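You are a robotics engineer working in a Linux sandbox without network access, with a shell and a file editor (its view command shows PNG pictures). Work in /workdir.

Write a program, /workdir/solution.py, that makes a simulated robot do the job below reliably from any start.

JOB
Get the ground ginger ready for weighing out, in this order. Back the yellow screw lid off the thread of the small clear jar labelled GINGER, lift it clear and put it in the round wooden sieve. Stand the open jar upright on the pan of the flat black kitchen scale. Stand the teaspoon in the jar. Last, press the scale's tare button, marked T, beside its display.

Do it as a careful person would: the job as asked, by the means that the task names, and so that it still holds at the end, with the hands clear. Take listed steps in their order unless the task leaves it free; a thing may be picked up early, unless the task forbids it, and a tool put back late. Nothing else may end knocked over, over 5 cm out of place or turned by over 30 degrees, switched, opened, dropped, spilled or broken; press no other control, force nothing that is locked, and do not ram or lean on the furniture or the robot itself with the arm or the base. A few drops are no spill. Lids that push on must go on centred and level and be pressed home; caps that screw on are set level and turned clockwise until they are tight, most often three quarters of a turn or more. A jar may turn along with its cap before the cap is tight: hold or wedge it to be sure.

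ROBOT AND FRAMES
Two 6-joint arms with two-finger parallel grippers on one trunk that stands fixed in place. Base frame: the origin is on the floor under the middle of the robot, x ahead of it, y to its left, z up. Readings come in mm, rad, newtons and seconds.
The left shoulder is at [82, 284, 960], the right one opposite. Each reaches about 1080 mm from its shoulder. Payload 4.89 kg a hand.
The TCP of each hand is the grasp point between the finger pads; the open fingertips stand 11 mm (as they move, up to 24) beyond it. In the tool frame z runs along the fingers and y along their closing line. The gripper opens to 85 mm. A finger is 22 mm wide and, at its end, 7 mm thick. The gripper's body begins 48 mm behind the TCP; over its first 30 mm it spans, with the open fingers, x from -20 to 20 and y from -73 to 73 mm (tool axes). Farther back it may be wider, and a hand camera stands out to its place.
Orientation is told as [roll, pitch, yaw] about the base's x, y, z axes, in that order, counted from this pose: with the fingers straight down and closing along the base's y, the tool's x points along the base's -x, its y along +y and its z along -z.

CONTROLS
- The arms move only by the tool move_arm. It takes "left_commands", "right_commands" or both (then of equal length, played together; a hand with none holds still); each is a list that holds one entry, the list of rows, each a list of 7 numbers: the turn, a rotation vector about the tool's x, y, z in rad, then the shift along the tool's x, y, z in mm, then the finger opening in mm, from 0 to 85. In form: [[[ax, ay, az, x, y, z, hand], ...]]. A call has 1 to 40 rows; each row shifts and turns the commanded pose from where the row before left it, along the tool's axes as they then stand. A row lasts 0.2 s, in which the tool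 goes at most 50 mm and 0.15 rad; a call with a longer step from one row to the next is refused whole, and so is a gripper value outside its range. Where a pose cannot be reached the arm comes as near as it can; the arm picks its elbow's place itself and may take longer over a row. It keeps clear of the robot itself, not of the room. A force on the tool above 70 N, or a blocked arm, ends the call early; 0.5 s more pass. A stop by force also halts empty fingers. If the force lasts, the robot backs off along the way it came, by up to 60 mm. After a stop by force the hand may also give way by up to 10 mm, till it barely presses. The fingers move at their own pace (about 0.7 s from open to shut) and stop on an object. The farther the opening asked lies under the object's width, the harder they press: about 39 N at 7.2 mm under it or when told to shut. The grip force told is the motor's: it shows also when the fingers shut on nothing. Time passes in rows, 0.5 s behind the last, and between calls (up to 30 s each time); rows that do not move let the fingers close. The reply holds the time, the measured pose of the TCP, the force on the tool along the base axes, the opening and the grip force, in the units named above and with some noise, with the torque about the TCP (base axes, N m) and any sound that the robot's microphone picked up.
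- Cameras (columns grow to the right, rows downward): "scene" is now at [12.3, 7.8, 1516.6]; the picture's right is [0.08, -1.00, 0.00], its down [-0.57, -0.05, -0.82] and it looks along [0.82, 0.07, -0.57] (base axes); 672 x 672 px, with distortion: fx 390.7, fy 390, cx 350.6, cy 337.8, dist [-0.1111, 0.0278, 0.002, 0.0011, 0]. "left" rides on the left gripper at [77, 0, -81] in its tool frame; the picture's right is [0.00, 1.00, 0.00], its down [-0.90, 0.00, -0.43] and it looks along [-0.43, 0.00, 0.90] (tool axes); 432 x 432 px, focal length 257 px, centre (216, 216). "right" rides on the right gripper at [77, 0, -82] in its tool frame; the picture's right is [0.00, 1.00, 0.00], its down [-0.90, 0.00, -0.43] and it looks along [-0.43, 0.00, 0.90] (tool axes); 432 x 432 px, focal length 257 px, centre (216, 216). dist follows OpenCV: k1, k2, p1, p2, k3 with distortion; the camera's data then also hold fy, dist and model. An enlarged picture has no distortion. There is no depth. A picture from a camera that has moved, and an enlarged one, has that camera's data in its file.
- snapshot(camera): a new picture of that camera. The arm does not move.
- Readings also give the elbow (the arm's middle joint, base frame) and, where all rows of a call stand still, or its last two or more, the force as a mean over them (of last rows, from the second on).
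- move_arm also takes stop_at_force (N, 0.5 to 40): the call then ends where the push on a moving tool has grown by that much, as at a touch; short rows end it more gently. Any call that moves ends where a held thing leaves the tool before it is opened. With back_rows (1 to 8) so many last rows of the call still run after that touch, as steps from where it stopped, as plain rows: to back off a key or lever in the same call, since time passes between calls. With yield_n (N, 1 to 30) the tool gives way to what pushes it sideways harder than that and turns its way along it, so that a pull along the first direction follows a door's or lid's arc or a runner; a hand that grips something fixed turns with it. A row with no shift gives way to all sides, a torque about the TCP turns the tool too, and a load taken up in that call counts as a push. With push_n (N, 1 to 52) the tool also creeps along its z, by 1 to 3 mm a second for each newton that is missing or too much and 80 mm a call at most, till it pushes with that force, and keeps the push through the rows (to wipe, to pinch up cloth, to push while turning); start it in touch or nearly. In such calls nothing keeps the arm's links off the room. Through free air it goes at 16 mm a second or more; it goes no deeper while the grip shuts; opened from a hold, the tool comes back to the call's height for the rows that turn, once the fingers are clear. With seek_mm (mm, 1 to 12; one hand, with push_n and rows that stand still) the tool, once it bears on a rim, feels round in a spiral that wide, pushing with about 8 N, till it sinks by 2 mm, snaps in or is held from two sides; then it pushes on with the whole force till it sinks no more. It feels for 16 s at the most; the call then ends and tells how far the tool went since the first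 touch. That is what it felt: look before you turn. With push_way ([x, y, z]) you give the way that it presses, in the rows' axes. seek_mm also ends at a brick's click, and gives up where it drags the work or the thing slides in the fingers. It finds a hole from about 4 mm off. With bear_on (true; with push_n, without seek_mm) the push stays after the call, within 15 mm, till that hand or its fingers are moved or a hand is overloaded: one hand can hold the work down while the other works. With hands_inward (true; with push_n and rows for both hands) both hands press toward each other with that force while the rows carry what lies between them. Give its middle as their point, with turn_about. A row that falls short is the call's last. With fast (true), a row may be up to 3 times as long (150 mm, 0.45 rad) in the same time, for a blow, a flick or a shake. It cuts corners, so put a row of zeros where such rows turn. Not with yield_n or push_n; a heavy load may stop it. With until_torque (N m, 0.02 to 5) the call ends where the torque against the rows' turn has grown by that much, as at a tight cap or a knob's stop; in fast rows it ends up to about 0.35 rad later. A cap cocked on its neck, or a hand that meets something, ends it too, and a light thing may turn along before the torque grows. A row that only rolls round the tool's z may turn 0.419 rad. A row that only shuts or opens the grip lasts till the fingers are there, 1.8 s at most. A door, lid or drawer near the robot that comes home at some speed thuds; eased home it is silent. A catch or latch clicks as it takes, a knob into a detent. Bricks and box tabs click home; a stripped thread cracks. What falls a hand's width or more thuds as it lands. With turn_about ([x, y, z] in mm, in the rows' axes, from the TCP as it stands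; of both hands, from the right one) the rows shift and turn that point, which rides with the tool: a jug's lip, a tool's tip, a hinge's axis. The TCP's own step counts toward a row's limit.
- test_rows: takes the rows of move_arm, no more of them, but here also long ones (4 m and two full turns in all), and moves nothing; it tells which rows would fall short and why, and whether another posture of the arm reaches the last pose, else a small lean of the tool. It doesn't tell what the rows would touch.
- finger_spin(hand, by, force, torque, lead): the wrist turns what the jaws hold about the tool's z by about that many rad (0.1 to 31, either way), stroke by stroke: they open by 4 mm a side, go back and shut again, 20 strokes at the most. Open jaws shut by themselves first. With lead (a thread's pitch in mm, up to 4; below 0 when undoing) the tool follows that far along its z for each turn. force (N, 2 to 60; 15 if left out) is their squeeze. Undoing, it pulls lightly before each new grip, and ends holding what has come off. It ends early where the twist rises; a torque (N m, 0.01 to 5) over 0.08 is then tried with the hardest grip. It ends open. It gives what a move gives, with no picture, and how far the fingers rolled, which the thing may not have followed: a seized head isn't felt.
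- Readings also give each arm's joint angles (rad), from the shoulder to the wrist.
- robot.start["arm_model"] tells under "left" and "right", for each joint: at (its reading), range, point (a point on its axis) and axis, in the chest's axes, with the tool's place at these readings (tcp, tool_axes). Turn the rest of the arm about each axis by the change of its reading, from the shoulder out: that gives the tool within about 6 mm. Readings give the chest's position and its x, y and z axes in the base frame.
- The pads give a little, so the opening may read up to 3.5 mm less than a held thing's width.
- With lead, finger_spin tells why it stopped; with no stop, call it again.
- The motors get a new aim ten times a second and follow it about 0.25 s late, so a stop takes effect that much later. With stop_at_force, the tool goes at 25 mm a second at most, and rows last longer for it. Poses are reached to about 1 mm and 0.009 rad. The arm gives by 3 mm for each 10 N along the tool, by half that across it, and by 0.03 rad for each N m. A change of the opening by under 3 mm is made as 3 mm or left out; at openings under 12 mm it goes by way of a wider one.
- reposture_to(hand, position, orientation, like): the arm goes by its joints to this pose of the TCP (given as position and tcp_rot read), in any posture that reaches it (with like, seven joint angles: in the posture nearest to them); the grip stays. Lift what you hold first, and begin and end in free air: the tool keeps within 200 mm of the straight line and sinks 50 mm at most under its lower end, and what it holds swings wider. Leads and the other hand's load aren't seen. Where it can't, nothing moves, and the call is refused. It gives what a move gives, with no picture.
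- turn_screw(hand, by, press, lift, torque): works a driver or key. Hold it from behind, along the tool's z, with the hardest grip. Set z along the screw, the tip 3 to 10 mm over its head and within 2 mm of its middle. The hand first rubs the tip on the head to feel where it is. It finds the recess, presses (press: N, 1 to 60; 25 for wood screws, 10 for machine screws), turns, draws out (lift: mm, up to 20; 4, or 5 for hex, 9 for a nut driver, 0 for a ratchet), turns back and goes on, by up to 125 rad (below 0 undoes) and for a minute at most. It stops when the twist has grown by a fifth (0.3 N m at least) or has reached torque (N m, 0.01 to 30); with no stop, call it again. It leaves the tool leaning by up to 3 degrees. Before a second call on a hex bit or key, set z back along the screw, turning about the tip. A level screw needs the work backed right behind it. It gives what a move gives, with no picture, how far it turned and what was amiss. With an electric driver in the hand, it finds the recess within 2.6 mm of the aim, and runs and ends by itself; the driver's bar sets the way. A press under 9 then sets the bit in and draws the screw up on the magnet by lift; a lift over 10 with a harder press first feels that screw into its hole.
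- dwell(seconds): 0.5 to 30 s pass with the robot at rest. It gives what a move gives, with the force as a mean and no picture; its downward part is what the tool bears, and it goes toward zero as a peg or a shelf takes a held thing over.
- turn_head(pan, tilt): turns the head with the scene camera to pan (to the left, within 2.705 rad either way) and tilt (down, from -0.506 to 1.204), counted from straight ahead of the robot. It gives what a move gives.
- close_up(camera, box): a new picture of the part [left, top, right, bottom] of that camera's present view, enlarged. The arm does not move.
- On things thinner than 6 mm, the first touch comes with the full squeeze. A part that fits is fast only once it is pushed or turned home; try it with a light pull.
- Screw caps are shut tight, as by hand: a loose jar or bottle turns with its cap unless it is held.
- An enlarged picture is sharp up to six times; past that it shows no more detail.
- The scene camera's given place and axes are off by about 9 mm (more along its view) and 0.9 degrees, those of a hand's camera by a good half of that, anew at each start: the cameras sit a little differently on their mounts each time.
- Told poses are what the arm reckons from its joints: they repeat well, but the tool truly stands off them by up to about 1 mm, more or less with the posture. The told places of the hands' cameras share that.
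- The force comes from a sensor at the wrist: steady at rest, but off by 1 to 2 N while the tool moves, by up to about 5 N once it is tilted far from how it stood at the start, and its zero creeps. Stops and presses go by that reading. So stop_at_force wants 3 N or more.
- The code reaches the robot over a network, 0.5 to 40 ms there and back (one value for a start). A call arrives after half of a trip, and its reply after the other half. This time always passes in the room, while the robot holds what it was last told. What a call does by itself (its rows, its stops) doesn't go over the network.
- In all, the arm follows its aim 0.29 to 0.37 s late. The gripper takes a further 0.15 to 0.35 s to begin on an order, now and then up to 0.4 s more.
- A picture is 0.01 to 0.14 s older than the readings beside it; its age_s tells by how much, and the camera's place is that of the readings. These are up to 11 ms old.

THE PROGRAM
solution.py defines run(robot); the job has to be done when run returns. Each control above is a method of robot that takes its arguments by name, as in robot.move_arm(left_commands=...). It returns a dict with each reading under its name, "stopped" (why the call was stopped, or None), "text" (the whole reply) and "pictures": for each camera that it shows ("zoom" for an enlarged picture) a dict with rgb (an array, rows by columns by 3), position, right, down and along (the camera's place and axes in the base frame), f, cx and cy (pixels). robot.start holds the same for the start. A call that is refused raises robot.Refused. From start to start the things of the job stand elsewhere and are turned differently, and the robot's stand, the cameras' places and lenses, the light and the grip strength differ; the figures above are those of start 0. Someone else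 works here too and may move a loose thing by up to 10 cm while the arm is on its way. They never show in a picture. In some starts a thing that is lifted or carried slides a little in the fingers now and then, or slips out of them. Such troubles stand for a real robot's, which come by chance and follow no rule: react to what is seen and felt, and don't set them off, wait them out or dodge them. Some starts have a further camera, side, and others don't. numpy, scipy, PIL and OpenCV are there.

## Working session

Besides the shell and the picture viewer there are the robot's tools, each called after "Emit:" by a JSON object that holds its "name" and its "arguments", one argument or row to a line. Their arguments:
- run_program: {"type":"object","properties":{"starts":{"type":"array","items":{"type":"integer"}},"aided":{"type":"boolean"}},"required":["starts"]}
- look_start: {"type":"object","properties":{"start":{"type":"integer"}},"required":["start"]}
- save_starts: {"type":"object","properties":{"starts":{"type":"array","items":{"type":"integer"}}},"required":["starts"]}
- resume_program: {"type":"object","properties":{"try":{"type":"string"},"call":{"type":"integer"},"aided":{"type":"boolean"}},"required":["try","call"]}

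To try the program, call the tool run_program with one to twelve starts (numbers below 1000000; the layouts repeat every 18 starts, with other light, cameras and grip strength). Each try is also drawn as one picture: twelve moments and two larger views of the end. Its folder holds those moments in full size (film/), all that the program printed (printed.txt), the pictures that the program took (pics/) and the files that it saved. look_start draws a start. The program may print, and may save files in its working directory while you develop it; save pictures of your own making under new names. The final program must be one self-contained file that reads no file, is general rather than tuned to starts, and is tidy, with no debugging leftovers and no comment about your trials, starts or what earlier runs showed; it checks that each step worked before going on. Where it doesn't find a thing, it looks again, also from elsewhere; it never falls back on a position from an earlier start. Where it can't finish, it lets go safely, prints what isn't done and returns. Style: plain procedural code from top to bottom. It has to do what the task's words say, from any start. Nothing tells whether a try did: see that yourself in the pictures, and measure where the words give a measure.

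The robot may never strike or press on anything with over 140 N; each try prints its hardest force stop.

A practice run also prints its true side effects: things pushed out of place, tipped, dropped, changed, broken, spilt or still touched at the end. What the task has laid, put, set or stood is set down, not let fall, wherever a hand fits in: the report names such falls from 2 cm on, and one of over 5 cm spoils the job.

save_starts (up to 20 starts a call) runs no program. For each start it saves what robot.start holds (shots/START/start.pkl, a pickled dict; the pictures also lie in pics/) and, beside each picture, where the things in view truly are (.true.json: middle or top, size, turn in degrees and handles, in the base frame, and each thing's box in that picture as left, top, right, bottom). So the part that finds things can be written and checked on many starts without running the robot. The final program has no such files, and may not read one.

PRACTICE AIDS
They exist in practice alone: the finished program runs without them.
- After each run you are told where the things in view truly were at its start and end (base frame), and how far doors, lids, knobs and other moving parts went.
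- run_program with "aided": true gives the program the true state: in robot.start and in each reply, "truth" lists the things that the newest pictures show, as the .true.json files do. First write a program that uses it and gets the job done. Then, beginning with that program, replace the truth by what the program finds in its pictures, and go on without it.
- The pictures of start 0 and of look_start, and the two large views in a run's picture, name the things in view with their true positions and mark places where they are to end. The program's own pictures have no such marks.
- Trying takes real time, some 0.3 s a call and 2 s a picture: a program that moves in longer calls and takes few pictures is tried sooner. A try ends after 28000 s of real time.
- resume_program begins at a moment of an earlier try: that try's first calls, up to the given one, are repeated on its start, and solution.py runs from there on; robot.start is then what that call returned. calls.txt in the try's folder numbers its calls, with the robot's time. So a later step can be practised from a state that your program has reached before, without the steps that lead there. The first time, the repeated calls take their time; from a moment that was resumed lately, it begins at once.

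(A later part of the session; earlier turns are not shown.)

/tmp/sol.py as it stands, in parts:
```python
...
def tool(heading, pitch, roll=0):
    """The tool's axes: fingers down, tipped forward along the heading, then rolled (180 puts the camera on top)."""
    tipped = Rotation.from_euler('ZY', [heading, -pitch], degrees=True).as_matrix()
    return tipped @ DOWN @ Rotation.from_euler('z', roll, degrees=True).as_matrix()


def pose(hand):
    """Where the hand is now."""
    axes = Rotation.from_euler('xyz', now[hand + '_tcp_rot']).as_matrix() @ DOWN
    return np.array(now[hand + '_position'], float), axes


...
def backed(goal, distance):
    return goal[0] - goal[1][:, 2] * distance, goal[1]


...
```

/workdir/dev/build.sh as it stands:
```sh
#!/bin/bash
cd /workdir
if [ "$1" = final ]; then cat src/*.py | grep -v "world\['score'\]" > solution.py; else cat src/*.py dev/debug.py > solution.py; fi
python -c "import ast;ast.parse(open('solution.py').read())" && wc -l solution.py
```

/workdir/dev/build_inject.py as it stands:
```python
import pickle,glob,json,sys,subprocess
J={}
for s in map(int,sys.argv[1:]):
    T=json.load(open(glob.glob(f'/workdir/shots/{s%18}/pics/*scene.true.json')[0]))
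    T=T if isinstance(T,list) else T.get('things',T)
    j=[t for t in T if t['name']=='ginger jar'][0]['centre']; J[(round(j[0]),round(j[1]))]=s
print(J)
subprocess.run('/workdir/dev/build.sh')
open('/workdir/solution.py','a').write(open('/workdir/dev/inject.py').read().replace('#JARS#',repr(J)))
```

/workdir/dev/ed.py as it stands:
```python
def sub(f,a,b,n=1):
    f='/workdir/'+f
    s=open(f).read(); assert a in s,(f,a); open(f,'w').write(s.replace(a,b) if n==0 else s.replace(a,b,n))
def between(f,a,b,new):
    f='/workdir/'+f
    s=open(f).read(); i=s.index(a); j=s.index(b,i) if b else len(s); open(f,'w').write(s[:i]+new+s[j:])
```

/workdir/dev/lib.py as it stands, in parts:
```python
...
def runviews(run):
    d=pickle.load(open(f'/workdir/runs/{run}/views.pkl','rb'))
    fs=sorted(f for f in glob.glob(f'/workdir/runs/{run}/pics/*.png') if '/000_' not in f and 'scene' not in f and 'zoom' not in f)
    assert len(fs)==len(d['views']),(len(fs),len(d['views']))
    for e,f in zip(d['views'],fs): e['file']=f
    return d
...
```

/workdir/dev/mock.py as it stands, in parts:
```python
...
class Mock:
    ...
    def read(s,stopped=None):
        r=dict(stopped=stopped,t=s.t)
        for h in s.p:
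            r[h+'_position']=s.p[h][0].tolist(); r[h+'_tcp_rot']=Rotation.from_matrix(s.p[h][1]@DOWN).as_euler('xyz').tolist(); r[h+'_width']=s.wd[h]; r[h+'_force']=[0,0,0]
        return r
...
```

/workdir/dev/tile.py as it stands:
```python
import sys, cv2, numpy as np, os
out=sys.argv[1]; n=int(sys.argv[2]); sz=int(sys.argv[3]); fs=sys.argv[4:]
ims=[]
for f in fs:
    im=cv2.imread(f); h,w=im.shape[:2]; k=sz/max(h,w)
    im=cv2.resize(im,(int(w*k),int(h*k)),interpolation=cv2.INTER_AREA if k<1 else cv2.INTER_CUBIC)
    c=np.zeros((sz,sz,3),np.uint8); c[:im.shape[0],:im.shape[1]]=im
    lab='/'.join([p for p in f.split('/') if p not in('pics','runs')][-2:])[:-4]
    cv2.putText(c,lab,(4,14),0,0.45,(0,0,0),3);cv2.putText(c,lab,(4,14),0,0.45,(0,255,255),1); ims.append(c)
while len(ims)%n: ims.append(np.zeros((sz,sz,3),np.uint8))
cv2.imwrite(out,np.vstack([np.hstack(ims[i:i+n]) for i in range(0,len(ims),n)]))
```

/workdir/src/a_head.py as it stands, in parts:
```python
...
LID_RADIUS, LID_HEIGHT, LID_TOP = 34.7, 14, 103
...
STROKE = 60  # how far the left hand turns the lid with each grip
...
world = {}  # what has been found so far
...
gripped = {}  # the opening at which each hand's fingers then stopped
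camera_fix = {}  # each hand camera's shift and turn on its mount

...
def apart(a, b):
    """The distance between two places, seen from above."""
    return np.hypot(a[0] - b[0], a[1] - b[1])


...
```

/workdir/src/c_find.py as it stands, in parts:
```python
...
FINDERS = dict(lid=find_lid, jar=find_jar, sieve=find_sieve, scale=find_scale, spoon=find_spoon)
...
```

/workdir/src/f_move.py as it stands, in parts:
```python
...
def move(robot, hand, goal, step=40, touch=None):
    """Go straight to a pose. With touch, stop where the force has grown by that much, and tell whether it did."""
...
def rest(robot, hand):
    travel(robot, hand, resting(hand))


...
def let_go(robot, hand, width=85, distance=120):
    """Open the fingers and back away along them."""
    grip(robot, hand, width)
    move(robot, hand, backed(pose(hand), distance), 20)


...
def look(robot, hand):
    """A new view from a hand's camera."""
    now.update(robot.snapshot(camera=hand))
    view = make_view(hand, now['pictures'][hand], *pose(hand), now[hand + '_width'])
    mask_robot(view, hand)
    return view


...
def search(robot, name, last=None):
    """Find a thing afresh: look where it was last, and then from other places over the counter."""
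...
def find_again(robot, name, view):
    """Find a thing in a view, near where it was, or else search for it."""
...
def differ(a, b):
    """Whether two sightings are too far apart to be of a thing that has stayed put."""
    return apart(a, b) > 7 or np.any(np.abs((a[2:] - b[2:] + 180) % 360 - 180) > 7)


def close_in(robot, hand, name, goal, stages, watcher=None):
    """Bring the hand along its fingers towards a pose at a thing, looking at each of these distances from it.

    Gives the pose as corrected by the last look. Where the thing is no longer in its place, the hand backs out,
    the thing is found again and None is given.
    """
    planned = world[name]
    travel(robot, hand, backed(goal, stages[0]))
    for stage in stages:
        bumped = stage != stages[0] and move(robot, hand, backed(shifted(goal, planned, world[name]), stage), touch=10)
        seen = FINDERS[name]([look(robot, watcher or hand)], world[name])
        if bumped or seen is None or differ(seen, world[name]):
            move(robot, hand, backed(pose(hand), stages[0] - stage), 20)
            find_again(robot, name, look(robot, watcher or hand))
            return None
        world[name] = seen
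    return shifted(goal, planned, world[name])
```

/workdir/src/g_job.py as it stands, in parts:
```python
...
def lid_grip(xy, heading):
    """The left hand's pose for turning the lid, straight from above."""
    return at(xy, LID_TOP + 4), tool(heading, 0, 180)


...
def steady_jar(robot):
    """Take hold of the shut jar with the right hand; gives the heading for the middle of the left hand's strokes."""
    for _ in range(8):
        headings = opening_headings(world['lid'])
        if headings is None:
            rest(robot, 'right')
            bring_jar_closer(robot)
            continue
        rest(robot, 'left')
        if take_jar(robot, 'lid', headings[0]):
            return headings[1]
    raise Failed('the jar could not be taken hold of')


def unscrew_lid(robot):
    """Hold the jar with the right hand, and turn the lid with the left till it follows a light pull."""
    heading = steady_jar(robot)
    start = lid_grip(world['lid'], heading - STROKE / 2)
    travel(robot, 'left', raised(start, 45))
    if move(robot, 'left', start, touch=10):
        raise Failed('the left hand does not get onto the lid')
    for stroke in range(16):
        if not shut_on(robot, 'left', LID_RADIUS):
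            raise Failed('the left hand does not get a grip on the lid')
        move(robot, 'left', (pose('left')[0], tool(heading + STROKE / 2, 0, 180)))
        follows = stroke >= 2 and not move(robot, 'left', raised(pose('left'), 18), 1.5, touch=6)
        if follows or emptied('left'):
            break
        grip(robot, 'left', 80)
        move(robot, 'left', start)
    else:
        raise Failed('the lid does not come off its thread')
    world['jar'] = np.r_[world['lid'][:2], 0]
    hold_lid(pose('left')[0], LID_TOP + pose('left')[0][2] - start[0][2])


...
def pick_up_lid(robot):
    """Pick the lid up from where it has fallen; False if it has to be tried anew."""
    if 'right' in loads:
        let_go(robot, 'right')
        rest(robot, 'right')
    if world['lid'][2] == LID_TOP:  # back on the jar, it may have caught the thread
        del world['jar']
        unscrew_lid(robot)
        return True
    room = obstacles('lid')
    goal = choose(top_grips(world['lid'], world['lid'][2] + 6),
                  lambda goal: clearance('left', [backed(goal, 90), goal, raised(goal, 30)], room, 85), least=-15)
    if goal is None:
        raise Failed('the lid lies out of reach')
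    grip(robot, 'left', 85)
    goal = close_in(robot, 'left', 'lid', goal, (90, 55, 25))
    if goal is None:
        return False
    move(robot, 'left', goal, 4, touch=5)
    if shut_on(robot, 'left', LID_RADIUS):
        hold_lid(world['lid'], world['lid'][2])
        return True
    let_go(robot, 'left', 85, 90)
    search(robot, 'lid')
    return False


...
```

Emit:
{"name": "run_program", "arguments": {
  "starts": [100,105,109,57],
  "aided": true
}}

```text
start 100: the program ran to its end; ended at 256 s after 167 calls; force stops 0; side effects: none; picture: runs/021_start100/film.png
truly, at the start (base frame, mm): ginger jar middle [838.0, 72.0, 950.0], turned -69.0 degrees; screw lid of the ginger jar middle [838.0, 72.0, 996.0], turned -69.0 degrees; drum sieve middle [930.0, 230.0, 931.0], turned 0.0 degrees; kitchen scale pan top [768.0, -150.0, 918.0], turned -90.0 degrees; teaspoon middle [672.0, 78.0, 907.0], turned 139.0 degrees; phone stand middle [-1437.0, 1667.0, 895.0], turned 57.0 degrees; kitchen scale tare button middle [664.0, -205.0, 919.0], slid to -0.0 (shut 0.0, open 2.0); sponge middle [650.0, 230.0, 916.0]
truly, at the end (base frame, mm): ginger jar middle [780.0, 104.0, 950.0], turned -64.0 degrees; screw lid of the ginger jar middle [769.0, 93.0, 1002.0], turned -119.0 degrees; drum sieve middle [930.0, 230.0, 931.0], turned 0.0 degrees; kitchen scale pan top [768.0, -150.0, 918.0], turned -90.0 degrees; teaspoon middle [672.0, 78.0, 907.0], turned 139.0 degrees; phone stand middle [-1437.0, 1667.0, 895.0], turned 57.0 degrees; kitchen scale tare button middle [664.0, -205.0, 919.0], slid to -0.0 (shut 0.0, open 2.0); batch card middle [650.0, 420.0, 901.0], turned -88.0 degrees; sponge middle [650.0, 230.0, 916.0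]; mug middle [680.0, -430.0, 947.0], turned -160.0 degrees; rubber stamp middle [820.0, 370.0, 939.0], turned -80.0 degrees; ink pad middle [634.0, 610.0, 906.0], turned 0.0 degrees; kitchen scale middle [750.0, -150.0, 909.0], turned -90.0 degrees; lid of the ink pad middle [706.0, 610.0, 905.0], turned to 180.0 degrees (shut 0.0, open 180.0); desk fan vanes middle [915.0, 563.0, 1165.0], turned to 0.0 degrees (shut 0.0, open 180.0)
truly, parts that move: kitchen scale tare button slides from 0 (shut) to 2 (open) mm: -0 at the start, -0 to -0 on the way, -0 at the end; desk fan vanes turns from 0 (shut) to 180 (open) degrees: 0 at the start, 0 to 0 on the way, 0 at the end; lid of the ink pad turns from 0 (shut) to 180 (open) degrees: 180 at the start, 180 to 180 on the way, 180 at the end; desk fan speed dial turns from 0 (shut) to 120 (open) degrees: 0 at the start, 0 to 0 on the way, 0 at the end
inject ('drop', 'lay_lid_in_sieve', 0, 1.0)
Done: find the things.
Done: unscrew the lid.
Not done: put the lid in the sieve, stand the jar on the scale, stand the spoon in the jar, press the tare button (the jar could not be taken hold of).

start 105: the program ran to its end; ended at 281 s after 174 calls; force stops 0; side effects: none; picture: runs/021_start105/film.png
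truly, at the start (base frame, mm): ginger jar middle [776.0, 303.0, 950.0], turned -64.0 degrees; screw lid of the ginger jar middle [776.0, 303.0, 996.0], turned -64.0 degrees; drum sieve middle [930.0, 330.0, 931.0], turned 0.0 degrees; kitchen scale pan top [768.0, -50.0, 918.0], turned -90.0 degrees; teaspoon middle [594.0, 129.0, 907.0], turned 110.0 degrees; phone stand middle [-1302.0, 1819.0, 895.0], turned 31.0 degrees; kitchen scale tare button middle [664.0, -105.0, 919.0], slid to -0.0 (shut 0.0, open 2.0); sponge middle [650.0, 330.0, 916.0]; batch card middle [650.0, 520.0, 901.0], turned -88.0 degrees
truly, at the end (base frame, mm): ginger jar middle [773.0, -49.0, 968.0], turned -80.0 degrees; screw lid of the ginger jar middle [933.0, 330.0, 923.0], turned -178.0 degrees; drum sieve middle [930.0, 330.0, 931.0], turned 0.0 degrees; kitchen scale pan top [768.0, -50.0, 918.0], turned -90.0 degrees; teaspoon middle [725.0, -53.0, 925.0], turned 84.0 degrees; phone stand middle [-1302.0, 1819.0, 895.0], turned 31.0 degrees; kitchen scale tare button middle [664.0, -105.0, 919.0], slid to -0.0 (shut 0.0, open 2.0); sponge middle [650.0, 330.0, 916.0]; mug middle [680.0, -330.0, 947.0], turned -160.0 degrees; batch card middle [650.0, 520.0, 901.0], turned -88.0 degrees; rubber stamp middle [820.0, 470.0, 939.0], turned -80.0 degrees; kitchen scale middle [750.0, -50.0, 909.0], turned -90.0 degrees; ink pad middle [634.0, 710.0, 906.0], turned 0.0 degrees
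truly, parts that move: kitchen scale tare button slides from 0 (shut) to 2 (open) mm: -0 at the start, -0 to -0 on the way, -0 at the end; kettle lid turns from 0 (shut) to 82 (open) degrees: -0 at the start, -0 to -0 on the way, -0 at the end; desk fan vanes turns from 0 (shut) to 180 (open) degrees: 0 at the start, 0 to 0 on the way, 0 at the end; desk fan speed dial turns from 0 (shut) to 120 (open) degrees: 0 at the start, 0 to 0 on the way, 0 at the end; left cupboard door turns from 0 (shut) to 108 (open) degrees: 0 at the start, 0 to 0 on the way, 0 at the end
inject ('drop', 'lower_spoon_into_jar', -1, 0.88)
Done: find the things.
Done: unscrew the lid.
Done: put the lid in the sieve.
Done: stand the jar on the scale.
Not done: stand the spoon in the jar, press the tare button (the spoon does not get into the jar).

start 109: the program ran to its end; ended at 180 s after 126 calls; force stops 0; side effects: none; picture: runs/021_start109/film.png
truly, at the start (base frame, mm): ginger jar middle [800.0, 111.0, 950.0], turned -102.0 degrees; screw lid of the ginger jar middle [800.0, 111.0, 996.0], turned -102.0 degrees; drum sieve middle [894.0, 320.0, 931.0], turned 6.0 degrees; kitchen scale pan top [768.0, -50.0, 918.0], turned -90.0 degrees; teaspoon middle [671.0, 130.0, 907.0], turned -116.0 degrees; phone stand middle [-1422.0, 1569.0, 895.0], turned -147.0 degrees; kitchen scale tare button middle [664.0, -105.0, 919.0], slid to -0.0 (shut 0.0, open 2.0); sponge middle [650.0, 330.0, 916.0]; mug middle [680.0, -330.0, 947.0], turned -160.0 degrees; kitchen scale middle [750.0, -50.0, 909.0], turned -90.0 degrees; batch card middle [650.0, 520.0, 901.0], turned -88.0 degrees
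truly, at the end (base frame, mm): ginger jar middle [801.0, 111.0, 950.0], turned -103.0 degrees; screw lid of the ginger jar middle [770.0, 192.0, 907.0], turned 152.0 degrees; drum sieve middle [963.0, 278.0, 931.0], turned 7.0 degrees; kitchen scale pan top [768.0, -50.0, 918.0], turned -90.0 degrees; teaspoon middle [671.0, 130.0, 907.0], turned -116.0 degrees; phone stand middle [-1422.0, 1569.0, 895.0], turned -147.0 degrees; kitchen scale tare button middle [664.0, -105.0, 919.0], slid to -0.0 (shut 0.0, open 2.0); sponge middle [650.0, 330.0, 916.0]; mug middle [680.0, -330.0, 947.0], turned -160.0 degrees; batch card middle [650.0, 520.0, 901.0], turned -88.0 degrees; rubber stamp middle [820.0, 470.0, 939.0], turned -80.0 degrees; kitchen scale middle [750.0, -50.0, 909.0], turned -90.0 degrees; ink pad middle [634.0, 710.0, 906.0], turned 0.0 degrees
truly, parts that move: kitchen scale tare button slides from 0 (shut) to 2 (open) mm: -0 at the start, -0 to -0 on the way, -0 at the end; kettle lid turns from 0 (shut) to 82 (open) degrees: -0 at the start, -0 to -0 on the way, -0 at the end; desk fan vanes turns from 0 (shut) to 180 (open) degrees: 0 at the start, 0 to 0 on the way, 0 at the end; top drawer slides from 0 (shut) to 455 (open) mm: 0 at the start, 0 to 0 on the way, 0 at the end; second drawer slides from 0 (shut) to 455 (open) mm: 0 at the start, 0 to 0 on the way, 0 at the end
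inject ('drop', 'lower_lid_into_sieve', 0, 0.65)
Done: find the things.
Done: unscrew the lid.
Not done: put the lid in the sieve, stand the jar on the scale, stand the spoon in the jar, press the tare button (the lid does not get into the sieve).

start 57: the program ran to its end; ended at 228 s after 128 calls; force stops 0; side effects: none; picture: runs/021_start57/film.png
truly, at the start (base frame, mm): ginger jar middle [765.0, 198.0, 950.0], turned -93.0 degrees; screw lid of the ginger jar middle [765.0, 198.0, 996.0], turned -93.0 degrees; drum sieve middle [988.0, 250.0, 931.0], turned -6.0 degrees; kitchen scale pan top [768.0, -150.0, 918.0], turned -90.0 degrees; teaspoon middle [740.0, 1.0, 907.0], turned 36.0 degrees; kitchen scale tare button middle [664.0, -205.0, 919.0], slid to -0.0 (shut 0.0, open 2.0)
truly, at the end (base frame, mm): ginger jar middle [767.0, -151.0, 968.0], turned -124.0 degrees; screw lid of the ginger jar middle [989.0, 251.0, 923.0], turned 146.0 degrees; drum sieve middle [988.0, 250.0, 931.0], turned -6.0 degrees; kitchen scale pan top [768.0, -150.0, 918.0], turned -90.0 degrees; teaspoon middle [775.0, -158.0, 988.0], turned 126.0 degrees; kitchen scale tare button middle [664.0, -205.0, 919.0], slid to -0.0 (shut 0.0, open 2.0); batch card middle [650.0, 420.0, 901.0], turned -88.0 degrees; sponge middle [650.0, 230.0, 916.0]; mug middle [680.0, -430.0, 947.0], turned -160.0 degrees; rubber stamp middle [820.0, 370.0, 939.0], turned -80.0 degrees; ink pad middle [634.0, 610.0, 906.0], turned 0.0 degrees; kitchen scale middle [750.0, -150.0, 909.0], turned -90.0 degrees; desk fan vanes middle [915.0, 563.0, 1165.0], turned to 0.0 degrees (shut 0.0, open 180.0); lid of the ink pad middle [706.0, 610.0, 905.0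], turned to 180.0 degrees (shut 0.0, open 180.0)
truly, parts that move: kitchen scale tare button slides from 0 (shut) to 2 (open) mm: -0 at the start, -0 to 1.6 on the way, -0 at the end; desk fan vanes turns from 0 (shut) to 180 (open) degrees: 0 at the start, 0 to 0 on the way, 0 at the end; lid of the ink pad turns from 0 (shut) to 180 (open) degrees: 180 at the start, 180 to 180 on the way, 180 at the end; desk fan speed dial turns from 0 (shut) to 120 (open) degrees: 0 at the start, 0 to 0 on the way, 0 at the end; top drawer slides from 0 (shut) to 455 (open) mm: 0 at the start, 0 to 0 on the way, 0 at the end; second drawer slides from 0 (shut) to 455 (open) mm: 0 at the start, 0 to 0 on the way, 0 at the end; left cupboard door turns from 0 (shut) to 108 (open) degrees: 0 at the start, 0 to 0 on the way, 0 at the end
inject None
Done: find the things.
Done: unscrew the lid.
Done: put the lid in the sieve.
Done: stand the jar on the scale.
Done: stand the spoon in the jar.
Done: press the tare button.
```

```bash
cd /workdir; grep -n "INJECTED" -A75 runs/021_start100/debug.txt | cut -c1-190 | grep -v "move<travel" | head -80
```

```text
72: 68  112.3 INJECTED drop [ 779.4  107.3 1042.1]
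73- 69  112.3 L send<move<lay_lid_in_sieve [ 779.4  107.3 1042.1] F [-0.1 -0.3 -0.2] w 0.0 the held thing left the tool
74- 70  116.8 L send<grip<let_go [ 779.5  107.3 1042. ] F [-0.2 -0.2 -0.2] w 85.2 
75- 71  118.6 L send<move<let_go [ 779.7  107.4 1102.5] F [ 0.  -0.1  0.4] w 85.2 
76- 72  120.0    find lid left [779.4 108.1 103. ] 0.34 1.00 true [781.0, 109.0, 1003.0] tilt 0 err 1.8
77- 72  120.0    find sieve left [929.3 228.1] 0.34 true [930.0, 230.0, 931.0] tilt 0 err 2.0
78- 73  120.0 R send<grip<let_go [779.7 107.8 955.9] F [-3.4  0.7  1.8] w 85.2 
79- 74  121.5 R send<move<let_go [687.9  39.8 992.4] F [-3.5  0.9  1.5] w 85.2 
81- 75  126.4    choose opening_headings<steady_jar<unscrew_lid  n 1 last 8 max 8
82- 75  126.4    choose free_route<travel<rest  n 11 last 13 max 13
85- 78  132.1    find lid right [786.9 109.9 103. ] 0.55 1.00 true [781.0, 109.0, 999.0] tilt 0 err 6.0
86- 79  132.1 R send<move<close_in [686.7  39.5 987.4] F [-2.6  0.9  1.7] w 85.2 
87- 80  133.0    find lid right [785.9 110.1 103. ] 0.55 1.00 true [781.0, 109.0, 999.0] tilt 0 err 5.0
88- 80  133.0    choose opening_headings<steady_jar<unscrew_lid  n 1 last 8 max 8
89- 80  133.0    choose free_route<travel<rest  n 11 last 13 max 13
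91- 82  134.0    find lid right [787.2 110.2 103. ] 0.57 1.00 true [781.0, 109.0, 999.0] tilt 0 err 6.3
92- 83  134.0 R send<move<close_in [721.4  62.5 977. ] F [-3.   0.5  1.4] w 85.2 
93- 84  136.1    find lid right [786.1 109.4 103. ] 0.57 1.00 true [781.0, 109.0, 999.0] tilt 0 err 5.1
94- 85  136.1 R send<move<close_in [744.6  79.1 968.9] F [-3.8  0.4  1.6] w 85.2 
95- 86  137.9    find lid right [783.3 108.5 103. ] 0.59 1.00 true [781.0, 109.0, 999.0] tilt 0 err 2.3
96- 87  137.9 R send<move<close_in [764.1  93.9 959.1] F [-3.1  0.2  2.4] w 85.2 
97- 88  139.7    find lid right [782.  108.5 103. ] 0.55 1.00 true [781.0, 109.0, 999.0] tilt 0 err 1.2
98- 89  139.7 R send<move<close_in [781.6 109.  951.1] F [-3.8  0.5  2.3] w 85.2 
99- 90  141.3    find lid right [783.8 107.7 103. ] 0.59 1.00 true [781.0, 109.0, 999.0] tilt 0 err 3.1
100- 91  141.3 R send<move<take_jar [784.1 107.6 951.9] F [-3.3  0.9  2.2] w 85.2 
101- 92  142.2 R send<grip<shut_on [784.1 107.5 952. ] F [-2.9  1.1  5.1] w 68.0 
102- 92  144.0    choose free_route<travel<unscrew_lid  n 11 last 13 max 13
104- 94  146.7 L send<move<unscrew_lid [ 783.6  108.  1006.1] F [-0.3 -0.6  0.5] w 85.2 
105- 95  149.1 L send<grip<shut_on [ 783.7  107.2 1006.7] F [ 0.2 -0.6  0. ] w 69.6 
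106- 96  151.2 L send<move<unscrew_lid [ 784.7  111.  1006.4] F [0.9 7.4 0.1] w 69.2 
107- 97  153.4 L send<grip<unscrew_lid [ 784.   107.8 1006.6] F [-0.3 -0.3 -0.1] w 80.8 
108- 98  154.6 L send<move<unscrew_lid [ 784.   108.1 1006.9] F [ 0.2  0.  -0.1] w 80.8 
109- 99  156.8 L send<grip<shut_on [ 784.   106.5 1007.5] F [ 0.4 -2.6  2.1] w 69.2 
110-100  158.9 L send<move<unscrew_lid [ 786.1  115.  1009.3] F [ 4.  19.2  3.7] w 64.8 
111-101  161.7 L send<move<lay_lid_in_sieve [ 784.3  108.5 1024.7] F [ 0.5  0.  -0.2] w 64.8 
112-102  162.7 L send<grip<let_go [ 784.1  108.5 1024.9] F [ 0.1 -0.1  0. ] w 85.2 
113-103  164.2 L send<move<let_go [ 784.   107.9 1084.5] F [ 0.1 -0.1  0.1] w 85.2 
114-104  165.6    find lid left None 0.27 1.00 true [767.0, 91.0, 1004.0] tilt 14
115-104  165.6    find sieve left [929.  228.2] 0.33 true [930.0, 230.0, 931.0] tilt 0 err 2.1
117-106  167.5    find sieve left [934.1 230.9] 0.66 true [930.0, 230.0, 931.0] tilt 0 err 4.2
119-108  175.3    find lid left None 0.20 0.98 true [768.0, 91.0, 1004.0] tilt 14
121-110  177.0    find lid left [773.1  90.1 103. ] 0.65 1.00 true [768.0, 91.0, 1004.0] tilt 14 err 5.2
122-111  177.0 R send<grip<let_go [783.9 107.2 951.4] F [-2.5  0.7  1.6] w 84.8 
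123-112  178.4 R send<move<let_go [691.9  40.1 988.2] F [-2.6  1.6  2.1] w 84.8 
125-113  183.3    choose opening_headings<steady_jar<unscrew_lid  n 1 last 8 max 8
126-113  183.3    choose free_route<travel<rest  n 11 last 13 max 13
129-116  194.7    find lid right None 0.31 1.00 true [769.0, 93.0, 1002.0] tilt 21
130-117  194.7 R send<move<close_in [679.8  23.6 988.2] F [-2.8  1.1  1.3] w 84.8 
131-118  195.5    find lid right None 0.31 1.00 true [769.0, 93.0, 1002.0] tilt 21
132-118  195.5    choose free_route<look_down_at<search  n 11 last 13 max 13
133-118  195.5    choose free_route<travel<look_down_at  n 11 last 13 max 13
135-120  198.3    find lid left [768.4  93.  103. ] 0.81 1.00 true [769.0, 93.0, 1002.0] tilt 21 err 0.6
136-120  198.3    choose opening_headings<steady_jar<unscrew_lid  n 1 last 8 max 8
137-120  198.3    choose free_route<travel<rest  n 11 last 13 max 13
140-123  202.2    find lid right None 0.30 1.00 true [769.0, 93.0, 1002.0] tilt 21
141-124  202.2 R send<move<close_in [676.4  24.9 988.1] F [-2.6  0.4  1.8] w 84.8 
142-125  203.1    find lid right None 0.30 1.00 true [769.0, 93.0, 1002.0] tilt 21
143-125  203.1    choose free_route<look_down_at<search  n 11 last 13 max 13
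144-125  203.1    choose free_route<travel<look_down_at  n 11 last 13 max 13
146-127  205.9    find lid left [768.5  94.2 103. ] 0.79 1.00 true [769.0, 93.0, 1002.0] tilt 21 err 1.3
147-127  205.9    choose opening_headings<steady_jar<unscrew_lid  n 1 last 8 max 8
```

```bash
cd /workdir; grep "INJECTED" -A60 runs/021_start105/debug.txt | cut -c1-190 | head -62
```

```text
112  177.0 INJECTED drop [ 734.4  -21.  1136.2]
113  177.0 L send<move<travel [ 734.4  -21.  1136.2] F [ 1.9 -0.4 -0.7] w 0.0 the held thing left the tool
113  182.4    choose free_route<travel<rest  n 11 last 13 max 13
114  182.4 L send<move<travel [ 559.6  381.  1201.4] F [ 0.4  0.7 -1.3] w 0.0 
115  186.8    handle 0.11
116  186.8 L send<grip<stand_spoon_in_jar [ 559.7  380.5 1201.1] F [-0.4  1.1 -1.2] w 85.2 
116  188.5    choose free_route<look_down_at<search  n 11 last 13 max 13
116  188.5    choose free_route<travel<look_down_at  n 11 last 13 max 13
117  188.5 L send<move<travel [ 703.1  -30.4 1134.6] F [-0.1  1.6 -1.3] w 85.2 
118  191.9    find spoon left [722.8 -57.1  86.2] 0.88 0.86 true [725.0, -53.0, 925.0] tilt 13 err 4.6
118  191.9    choose choose_spoon_grip<stand_spoon_in_jar none n 9 last -inf max -inf
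118  191.9    choose choose_spoon_grip<lay_spoon_closer<stand_spoon_in_jar  n 21 last -15 max -10
118  191.9    choose lay_spoon_closer<stand_spoon_in_jar  n 1 last 14 max 14
119  191.9 L send<grip<pick_up_spoon [ 703.1  -30.6 1135.5] F [-0.2  1.4 -1.1] w 30.4 
120  195.8 L send<move<travel [ 712.2   27.8 1008.6] F [ 2.5 -2.4  1.4] w 30.4 
121  199.4    find spoon left [826.2 -56.8 119.3] 0.55 0.39 true [725.0, -53.0, 925.0] tilt 13 err 101.2
122  199.4 L send<move<close_in [ 712.2   27.7 1008.6] F [ 2.3 -2.4  1.6] w 30.4 
123  202.1    find spoon left [827.6 -60.  119.3] 0.59 0.37 true [725.0, -53.0, 925.0] tilt 13 err 102.9
123  202.1    choose choose_spoon_grip<stand_spoon_in_jar none n 9 last -inf max -inf
123  202.1    choose choose_spoon_grip<lay_spoon_closer<stand_spoon_in_jar  n 21 last -17 max -8
123  202.1    choose free_route<travel<close_in  n 11 last 4 max 4
124  202.1 L send<move<travel [ 712.3   27.8 1053.1] F [ 2.1 -2.5  0.5] w 30.4 
125  205.4 L send<move<travel [ 805.6  -33.3 1052.8] F [1.  0.2 0.3] w 30.4 
126  207.3 L send<move<travel [ 805.9  -33.8 1038.3] F [ 0.4 -0.6  8.4] w 30.8 
127  208.1    find spoon left [723.6 -53.8  84.3] 0.86 0.82 true [725.0, -53.0, 925.0] tilt 13 err 1.6
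128  208.1 L send<move<close_in [ 805.8  -33.8 1038.2] F [ 0.2 -0.5  8.1] w 30.8 
129  210.7    find spoon left [723.8 -53.8  84.1] 0.89 0.86 true [725.0, -53.0, 925.0] tilt 13 err 1.5
129  210.7    choose choose_spoon_grip<stand_spoon_in_jar none n 9 last -12 max -12
129  210.7    choose choose_spoon_grip<lay_spoon_closer<stand_spoon_in_jar  n 21 last -13 max -7
129  210.7    choose lay_spoon_closer<stand_spoon_in_jar  n 1 last 14 max 14
129  210.7    choose free_route<travel<close_in  n 11 last 13 max 19
130  210.7 L send<move<travel [ 806.7  -33.7 1097.8] F [ 0.9 -0.1 -0.9] w 30.4 
131  213.3 L send<move<travel [ 714.9   30.5 1103.4] F [ 2.3 -2.3  1.2] w 30.4 
132  215.2 L send<move<travel [ 716.2   31.7 1008.7] F [ 1.8 -2.7  1.4] w 30.4 
133  216.5    find spoon left [825.6 -58.6 116.5] 0.59 0.37 true [725.0, -53.0, 925.0] tilt 13 err 100.8
134  216.5 L send<move<close_in [ 716.2   31.8 1008.7] F [ 2.1 -2.6  1.7] w 30.4 
135  219.6    find spoon left [826.6 -61.5 117.1] 0.59 0.36 true [725.0, -53.0, 925.0] tilt 13 err 101.9
135  219.6    choose choose_spoon_grip<stand_spoon_in_jar none n 9 last -inf max -inf
135  219.6    choose choose_spoon_grip<lay_spoon_closer<stand_spoon_in_jar  n 21 last -16 max -7
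135  219.6    choose free_route<travel<close_in  n 11 last 7 max 7
136  219.6 L send<move<travel [ 716.3   31.5 1052.3] F [ 1.9 -2.2  0.8] w 30.4 
137  222.7 L send<move<travel [ 794.   -20.2 1053.7] F [ 0.7 -0.6  0.4] w 30.4 
138  224.5 L send<move<travel [ 794.2  -19.5 1028.6] F [ 1.1 -0.9  0.5] w 30.4 
139  225.4    find spoon left [724.3 -54.1  84.3] 0.92 0.91 true [725.0, -53.0, 925.0] tilt 13 err 1.3
140  225.4 L send<move<close_in [ 794.2  -19.5 1028.4] F [ 1.1 -0.7  0.6] w 30.4 
141  228.4    find spoon left [723.6 -54.6  84. ] 0.92 0.91 true [725.0, -53.0, 925.0] tilt 13 err 2.1
141  228.4    choose choose_spoon_grip<stand_spoon_in_jar none n 9 last -12 max -12
141  228.4    choose choose_spoon_grip<lay_spoon_closer<stand_spoon_in_jar  n 21 last -14 max -8
141  228.4    choose lay_spoon_closer<stand_spoon_in_jar  n 1 last 14 max 14
141  228.4    choose free_route<travel<close_in  n 11 last 7 max 14
142  228.4 L send<move<travel [ 793.3  -19.7 1202.6] F [ 1.2 -0.5 -0.4] w 30.4 
143  232.5 L send<move<travel [ 716.7   30.4 1202.6] F [ 2.2 -2.   0.9] w 30.4 
144  234.3 L send<move<travel [ 715.5   30.4 1008.5] F [ 2.2 -2.   1.3] w 30.4 
145  236.2    find spoon left [825.6 -59.  116.9] 0.60 0.38 true [725.0, -53.0, 925.0] tilt 13 err 100.8
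146  236.2 L send<move<close_in [ 715.5   30.5 1008.5] F [ 2.1 -2.   1.4] w 30.4 
147  238.9    find spoon left [826.  -59.  116.5] 0.59 0.36 true [725.0, -53.0, 925.0] tilt 13 err 101.2
147  238.9    choose choose_spoon_grip<stand_spoon_in_jar none n 9 last -inf max -inf
147  238.9    choose choose_spoon_grip<lay_spoon_closer<stand_spoon_in_jar  n 21 last -15 max -8
147  238.9    choose free_route<travel<close_in  n 11 last 5 max 5
148  238.9 L send<move<travel [ 715.4   30.7 1053.2] F [ 2.2 -2.3  0.8] w 30.4 
149  241.9 L send<move<travel [ 805.2  -32.3 1053.1] F [0.6 0.3 0.2] w 30.4 
```

```bash
cd /workdir; grep "INJECTED" -A70 runs/021_start109/debug.txt | cut -c1-190 | head -52
```

```text
 52   95.6 INJECTED drop [ 845.5  240.8 1060.1]
 53   95.6 L send<move<travel [ 845.5  240.8 1060.1] F [-0.5  0.2 -0.4] w 0.0 the held thing left the tool
 54  102.9 L send<grip<let_go [ 845.5  240.7 1060.1] F [-0.3  0.  -0.2] w 85.3 
 55  104.8 L send<move<let_go [ 837.6  237.4 1119.5] F [-0.3 -0.2 -0.6] w 85.3 
 56  106.1    find lid left [770.  190.4  14. ] 0.71 0.78 true [770.0, 192.0, 907.0] tilt 180 err 1.6
 56  106.1    find sieve left [896.  318.3] 0.59 true [894.0, 320.0, 931.0] tilt 0 err 2.6
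 57  106.1 R send<grip<let_go [801.8 110.4 957.8] F [-2.3 -0.2  2.7] w 85.3 
 58  107.8 R send<move<let_go [709.4  43.  995.3] F [-2.2 -0.1  2.2] w 85.3 
 59  109.6 R send<move<travel [ 520.6 -289.6 1201.2] F [-2.4  0.4  2.4] w 85.3 
 59  112.5    choose pick_up_lid<lay_lid_in_sieve  n 5 last 13 max 13
 60  112.5 L send<move<travel [ 769.1  190.7 1011.2] F [ 0.1  0.8 -0.3] w 85.3 
 61  119.8    find lid left [770.9 191.4  14. ] 0.78 0.88 true [770.0, 192.0, 907.0] tilt 180 err 1.1
 62  119.8 L send<move<close_in [771.1 191.7 975.7] F [-0.6  0.1  0.1] w 85.3 
 63  122.0    find lid left [770.8 190.7  14. ] 0.64 0.69 true [770.0, 192.0, 907.0] tilt 180 err 1.5
 64  122.0 L send<move<close_in [770.3 191.1 945.3] F [-0.7  0.4 -0.2] w 85.3 
 65  124.0    find lid left None 0.41 0.27 true [770.0, 192.0, 907.0] tilt 180
 66  124.0 L send<move<close_in [ 770.5  191.2 1009.8] F [-0.7  0.4 -0.9] w 85.3 
 67  125.5    find lid left [771.2 191.1  14. ] 0.79 0.90 true [770.0, 192.0, 907.0] tilt 180 err 1.5
 67  125.5    choose pick_up_lid<lay_lid_in_sieve  n 5 last 13 max 13
 68  125.5    find lid left [771.3 191.1  14. ] 0.79 0.88 true [770.0, 192.0, 907.0] tilt 180 err 1.5
 69  125.5 L send<move<close_in [771.  191.2 976. ] F [-0.4  0.4 -0.1] w 85.3 
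 70  127.8    find lid left [771.1 190.8  14. ] 0.65 0.69 true [770.0, 192.0, 907.0] tilt 180 err 1.6
 71  127.8 L send<move<close_in [771.4 190.5 945.9] F [0.1 0.9 0. ] w 85.3 
 72  129.8    find lid left None 0.38 0.28 true [770.0, 192.0, 907.0] tilt 180
 73  129.8 L send<move<close_in [ 770.9  190.5 1011.2] F [-0.2  0.2 -0.6] w 85.3 
 74  131.3    find lid left [771.2 190.8  14. ] 0.77 0.88 true [770.0, 192.0, 907.0] tilt 180 err 1.6
 74  131.3    choose pick_up_lid<lay_lid_in_sieve  n 5 last 13 max 13
 75  131.3    find lid left [771.1 190.8  14. ] 0.77 0.87 true [770.0, 192.0, 907.0] tilt 180 err 1.6
 76  131.3 L send<move<close_in [771.8 190.8 975.4] F [ 0.   0.3 -0.1] w 85.3 
 77  133.6    find lid left [770.9 190.9  14. ] 0.64 0.70 true [770.0, 192.0, 907.0] tilt 180 err 1.4
 78  133.6 L send<move<close_in [770.7 191.1 946.2] F [-0.5  0.7  0.1] w 85.3 
 79  135.5    find lid left None 0.42 0.29 true [770.0, 192.0, 907.0] tilt 180
 80  135.5 L send<move<close_in [ 770.5  191.1 1010.7] F [ 0.3  0.6 -1. ] w 85.3 
 81  137.1    find lid left [771.  191.2  14. ] 0.78 0.85 true [770.0, 192.0, 907.0] tilt 180 err 1.3
 81  137.1    choose pick_up_lid<lay_lid_in_sieve  n 5 last 13 max 13
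 82  137.1    find lid left [771.1 191.1  14. ] 0.77 0.86 true [770.0, 192.0, 907.0] tilt 180 err 1.4
 83  137.1 L send<move<close_in [770.9 191.1 975.7] F [-0.5  0.2 -0.2] w 85.3 
 84  139.4    find lid left [771.1 190.9  14. ] 0.64 0.69 true [770.0, 192.0, 907.0] tilt 180 err 1.6
 85  139.4 L send<move<close_in [771.4 190.7 946.1] F [-0.2  0.4 -0.5] w 85.3 
 86  141.4    find lid left None 0.38 0.27 true [770.0, 192.0, 907.0] tilt 180
 87  141.4 L send<move<close_in [ 771.3  190.6 1010.6] F [-0.5 -0.5 -0.7] w 85.3 
 88  142.9    find lid left [771.1 190.7  14. ] 0.75 0.89 true [770.0, 192.0, 907.0] tilt 180 err 1.7
 88  142.9    choose pick_up_lid<lay_lid_in_sieve  n 5 last 13 max 13
 89  142.9    find lid left [771.2 190.6  14. ] 0.75 0.89 true [770.0, 192.0, 907.0] tilt 180 err 1.8
 90  142.9 L send<move<close_in [771.3 190.5 975.9] F [-0.6  0.5 -0.4] w 85.3 
 91  145.2    find lid left [771.1 190.7  14. ] 0.63 0.71 true [770.0, 192.0, 907.0] tilt 180 err 1.7
 92  145.2 L send<move<close_in [771.7 190.5 945.4] F [-0.2  0.4  0.1] w 85.3 
 93  147.2    find lid left None 0.39 0.28 true [770.0, 192.0, 907.0] tilt 180
 94  147.2 L send<move<close_in [ 771.1  190.4 1011. ] F [ 0.  -0.1 -1.1] w 85.3 
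 95  148.8    find lid left [771.1 190.8  14. ] 0.77 0.89 true [770.0, 192.0, 907.0] tilt 180 err 1.6
 95  148.8    choose pick_up_lid<lay_lid_in_sieve  n 5 last 13 max 13
 96  148.8    find lid left [771.2 190.7  14. ] 0.76 0.89 true [770.0, 192.0, 907.0] tilt 180 err 1.7
```

```bash
cd /workdir; for r in $(ls -d runs/*_start43 runs/*_start61 runs/*_start42 runs/*_start57 runs/*_start8); do echo == $r; grep -B4 -A2 -i "left the tool\|leaves\|thud\|likeness 0.[0-5].*carry" $r/debug.txt 2>/dev/null| cut -c1-170 | head -12; done 2>/dev/null | head -70; grep -B6 -A3 "likeness 0.[0-3]\|likeness -" runs/021_start57/debug.txt | cut -c1-170 | head -24
```

```text
== runs/008_start8
== runs/013_start8
== runs/014_start8
== runs/015_start8
== runs/016_start8
== runs/017_start42
== runs/017_start8
== runs/018_start43
123  209.5 L send<move<pick_up_spoon [670.4 136.9 926.1] F [-1.2 -0.8  1.6] w 30.0 stopped in row 9 (left hand): the force on the tool changed by as much as was asked; th
124  212.3 L send<grip<pick_up_spoon [670.4 136.7 926.7] F [-0.9 -0.9  3.8] w 7.6 
125  213.8 L send<move<pick_up_spoon [670.  136.8 966.1] F [-0.7 -1.   0.4] w 7.6 
125  215.3    choose free_route<travel<lower_spoon_into_jar  n 2 last 26 max 26
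126  215.3 L send<move<travel [ 670.2  136.9 1049.9] F [-0.6 -0.5 -0.1] w 0.0 stopped in row 3 (left hand): the held thing left the tool; the commanded pose is now the me
127  216.7 L send<grip<stand_spoon_in_jar [ 670.2  136.9 1049.9] F [-0.7 -0.5 -0.1] w 85.2 
128  218.6 L send<move<travel [ 787.9  -57.8 1133.4] F [ 0.  -0.5  1.8] w 85.2 
== runs/019_start57
== runs/019_start61
123  213.0 L send<move<close_in [669.1 135.1 937. ] F [-0.2  0.5  1.6] w 30.0 
124  215.2    find spoon left [666.8 161.7  96.5] 0.86 0.77 true [668.0, 161.0, 907.0] tilt 0 err 1.4
125  215.2 L send<move<pick_up_spoon [670.  137.5 926.3] F [0.  0.4 1.7] w 30.0 stopped in row 8 (left hand): the force on the tool changed by as much as was asked; the c
126  218.3 L send<grip<pick_up_spoon [670.  137.3 926.9] F [1.  0.7 2.6] w 7.2 
127  219.5 L send<move<pick_up_spoon [669.7 137.3 965.8] F [-0.1  0.6  0.6] w 0.0 stopped in row 4 (left hand): the held thing left the tool; the commanded pose is now th
127  220.8    choose free_route<travel<rest  n 11 last 13 max 13
128  220.8 L send<move<travel [ 560.   380.4 1200.4] F [0.6 0.3 0.4] w 0.0 
== runs/021_start57
 91  161.8 L send<move<pick_up_spoon [721.5 -11.1 925.3] F [-0.9  0.4  1.5] w 30.4 stopped in row 9 (left hand): the force on the tool changed by as much as was asked; th
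 92  164.8 L send<grip<pick_up_spoon [721.  -11.4 926. ] F [-1.2 -0.1  3.1] w 7.2 
 93  166.3 L send<move<pick_up_spoon [721.4 -11.1 965.7] F [-0.7  0.7  0. ] w 6.8 
 93  167.9    choose free_route<travel<lower_spoon_into_jar  n 2 last 26 max 26
 94  167.9 L send<move<travel [721.1 -11.2 972.1] F [-1.   0.4  0.2] w 0.0 stopped in row 1 (left hand): the held thing left the tool; the commanded pose is now the measu
 94  168.5    choose free_route<travel<rest  n 11 last 13 max 13
 95  168.5 L send<move<travel [ 559.9  380.1 1200.5] F [-0.2  0.2  0. ] w 0.0 
115  200.1 L send<move<lower_spoon_into_jar [ 754.8 -141.  1035.6] F [-0.9  1.9 -1.2] w 7.2 
116  205.4 L send<grip<let_go [ 754.8 -140.9 1035.5] F [-0.8  1.8 -1. ] w 24.0 
117  206.8 L send<move<let_go [ 684.4  -84.2 1077.9] F [-0.9  1.6 -1.4] w 24.0 
117  208.7    choose free_route<travel<rest  n 11 last 13 max 13
118  208.7 L send<move<travel [ 561.5  381.  1199.9] F [-1.   0.4  0.4] w 24.0 
119  213.3    handle 0.94
119  213.3    likeness 0.13
120  213.3 R send<grip<press_tare [ 521.1 -291.1 1200.7] F [-0.6  5.3  0.9] w 0.0 
121  215.3 R send<move<travel [ 597.4 -227.1 1036.4] F [0.3 2.4 0.6] w 0.0 
122  217.0    find scale right [ 750.8 -148.7  359.9] 0.75 2.00 true [750.0, -150.0, 909.0] tilt 0 err 1.5
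```

```bash
cd /workdir; cat > dev/t23.py <<'E'
import sys; sys.path.insert(0,'dev')
exec(open('dev/lib.py').read())
d=runviews('021_start100')
fs=[e['file'] for e in d['views'] if e['n'] in (72,78,88,104,110,116)]
d=runviews('021_start105')
fs+=[e['file'] for e in d['views'] if e['n'] in (118,121)]
print(' '.join(fs))
E
python dev/tile.py dev/t.png 4 432 $(python dev/t23.py)
```

```text
(no output)
```

View /workdir/dev/t.png

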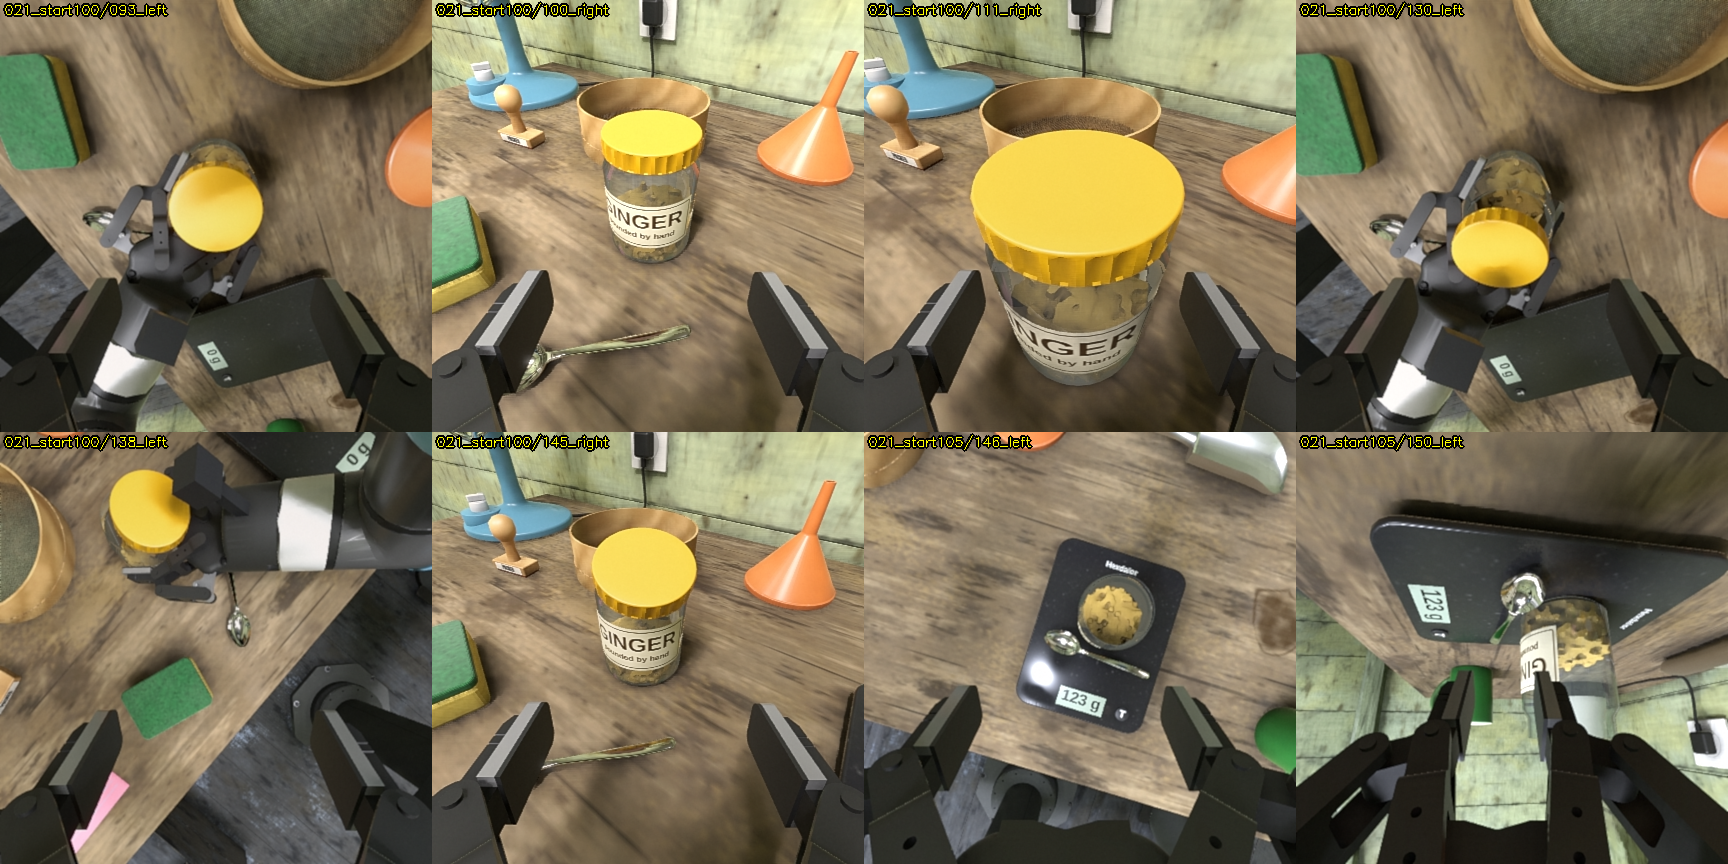

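```bash
cd /workdir; cp -r src src_021; python - <<'E'
exec(open('dev/ed.py').read())
sub('src/a_head.py','''camera_fix = {}''','''hidden = {}  # for a thing, how near the hand had come when it could no longer be made out
camera_fix = {}''')
sub('src/f_move.py','''    Gives the pose as corrected by the last look. Where the thing is no longer in its place, the hand backs out,
    the thing is found again and None is given.
    """
    planned = world[name]
''','''    Gives the pose as corrected by the last look. Where the thing is not seen in its place, the hand backs out,
    the thing is searched for and None is given. If it was only hidden, the next try goes by touch from there on.
    """
    planned, blind = world[name], hidden.pop(name, -1)
''')
sub('src/f_move.py','''        seen = FINDERS[name]([look(robot, watcher or hand)], world[name])
        if bumped or seen is None or differ(seen, world[name]):
            move(robot, hand, backed(pose(hand), stages[0] - stage), 20)
            find_again(robot, name, look(robot, watcher or hand))
            return None
''','''        last = world[name]
        seen = FINDERS[name]([look(robot, watcher or hand)], last) if stage > blind else last
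        if bumped or differ(seen, last):
            move(robot, hand, backed(pose(hand), stages[0] - stage), 20)
            search(robot, name)
            if differ(seen, world[name]) and not differ(last, world[name]):
                hidden[name] = stage
            return None
''')
sub('src/f_move.py','''    """Whether two sightings are too far apart to be of a thing that has stayed put."""
    return apart(a, b) > 7 or''','''    """Whether the first sighting is missing, or too far from the second to be of a thing that has stayed put."""
    return a is None or apart(a, b) > 7 or''')
sub('src/g_job.py','''    """Take hold of the shut jar with the right hand; gives the heading for the middle of the left hand's strokes."""''',
'''    """Take hold of the shut jar with the right hand, and note the heading for the middle of the left hand's strokes."""''')
sub('src/g_job.py','''            return headings[1]
''','''            world['stroke'] = headings[1]
            return
''')
sub('src/g_job.py','''    """Hold the jar with the right hand, and turn the lid with the left till it follows a light pull."""
    heading = steady_jar(robot)
    start = lid_grip(world['lid'], heading - STROKE / 2)
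''','''    """Hold the jar with the right hand, and turn the lid with the left till it follows a light pull.

    A lid that has been off before may lie loose, and is pulled at before it is turned.
    """
    was_off = world.pop('jar', None) is not None
    if 'right' not in loads:
        steady_jar(robot)
    start = lid_grip(world['lid'], world['stroke'] - STROKE / 2)
''')
sub('src/g_job.py','''        move(robot, 'left', (pose('left')[0], tool(heading + STROKE / 2, 0, 180)))
        follows = stroke >= 2 and not move(''','''        if stroke or not was_off:
            move(robot, 'left', (pose('left')[0], tool(world['stroke'] + STROKE / 2, 0, 180)))
        follows = (was_off or stroke >= 2) and not move(''')
sub('src/g_job.py','''    world['jar'] = np.r_[world['lid'][:2], 0]
''','''    world['jar'] = np.r_[pose('right')[0][:2], 0]
''')
sub('src/g_job.py','''    if 'right' in loads:
        let_go(robot, 'right')
        rest(robot, 'right')
    if world['lid'][2] == LID_TOP:  # back on the jar, it may have caught the thread
        del world['jar']
        unscrew_lid(robot)
        return True
''','''    if world['lid'][2] == LID_TOP:  # back on the jar, it may have caught the thread
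        unscrew_lid(robot)
        return True
    if 'right' in loads:
        let_go(robot, 'right')
        rest(robot, 'right')
''')
E
awk 'length>120 {print FILENAME": "FNR": "length}' src/*.py; dev/build.sh; OMP_NUM_THREADS=1 python dev/mock.py -p :0 :1 :2 | grep -E "Not|hard|arms|Trace|Error" | head
```

```text
1454 solution.py
```

```bash
cd /workdir; python - <<'E'
exec(open('dev/ed.py').read())
sub('dev/inject.py',''' 106: (''',''' 110: ('drop', 'lay_lid_in_sieve', 0, 1.0), 111: ('drop', 'lower_lid_into_sieve', 0, 0.1), 112: ('drop', 'lay_lid_in_sieve', 0, 0.5), 113: ('drop', 'lower_lid_into_sieve', 0, 0.15),
 106: (''')
E
python dev/build_inject.py 100 105 109 110 111 112 113
```

```text
1454 solution.py
{(838, 72): 100, (776, 303): 105, (800, 111): 109, (821, 183): 110, (765, 198): 111, (843, 136): 112, (832, 81): 113}
```

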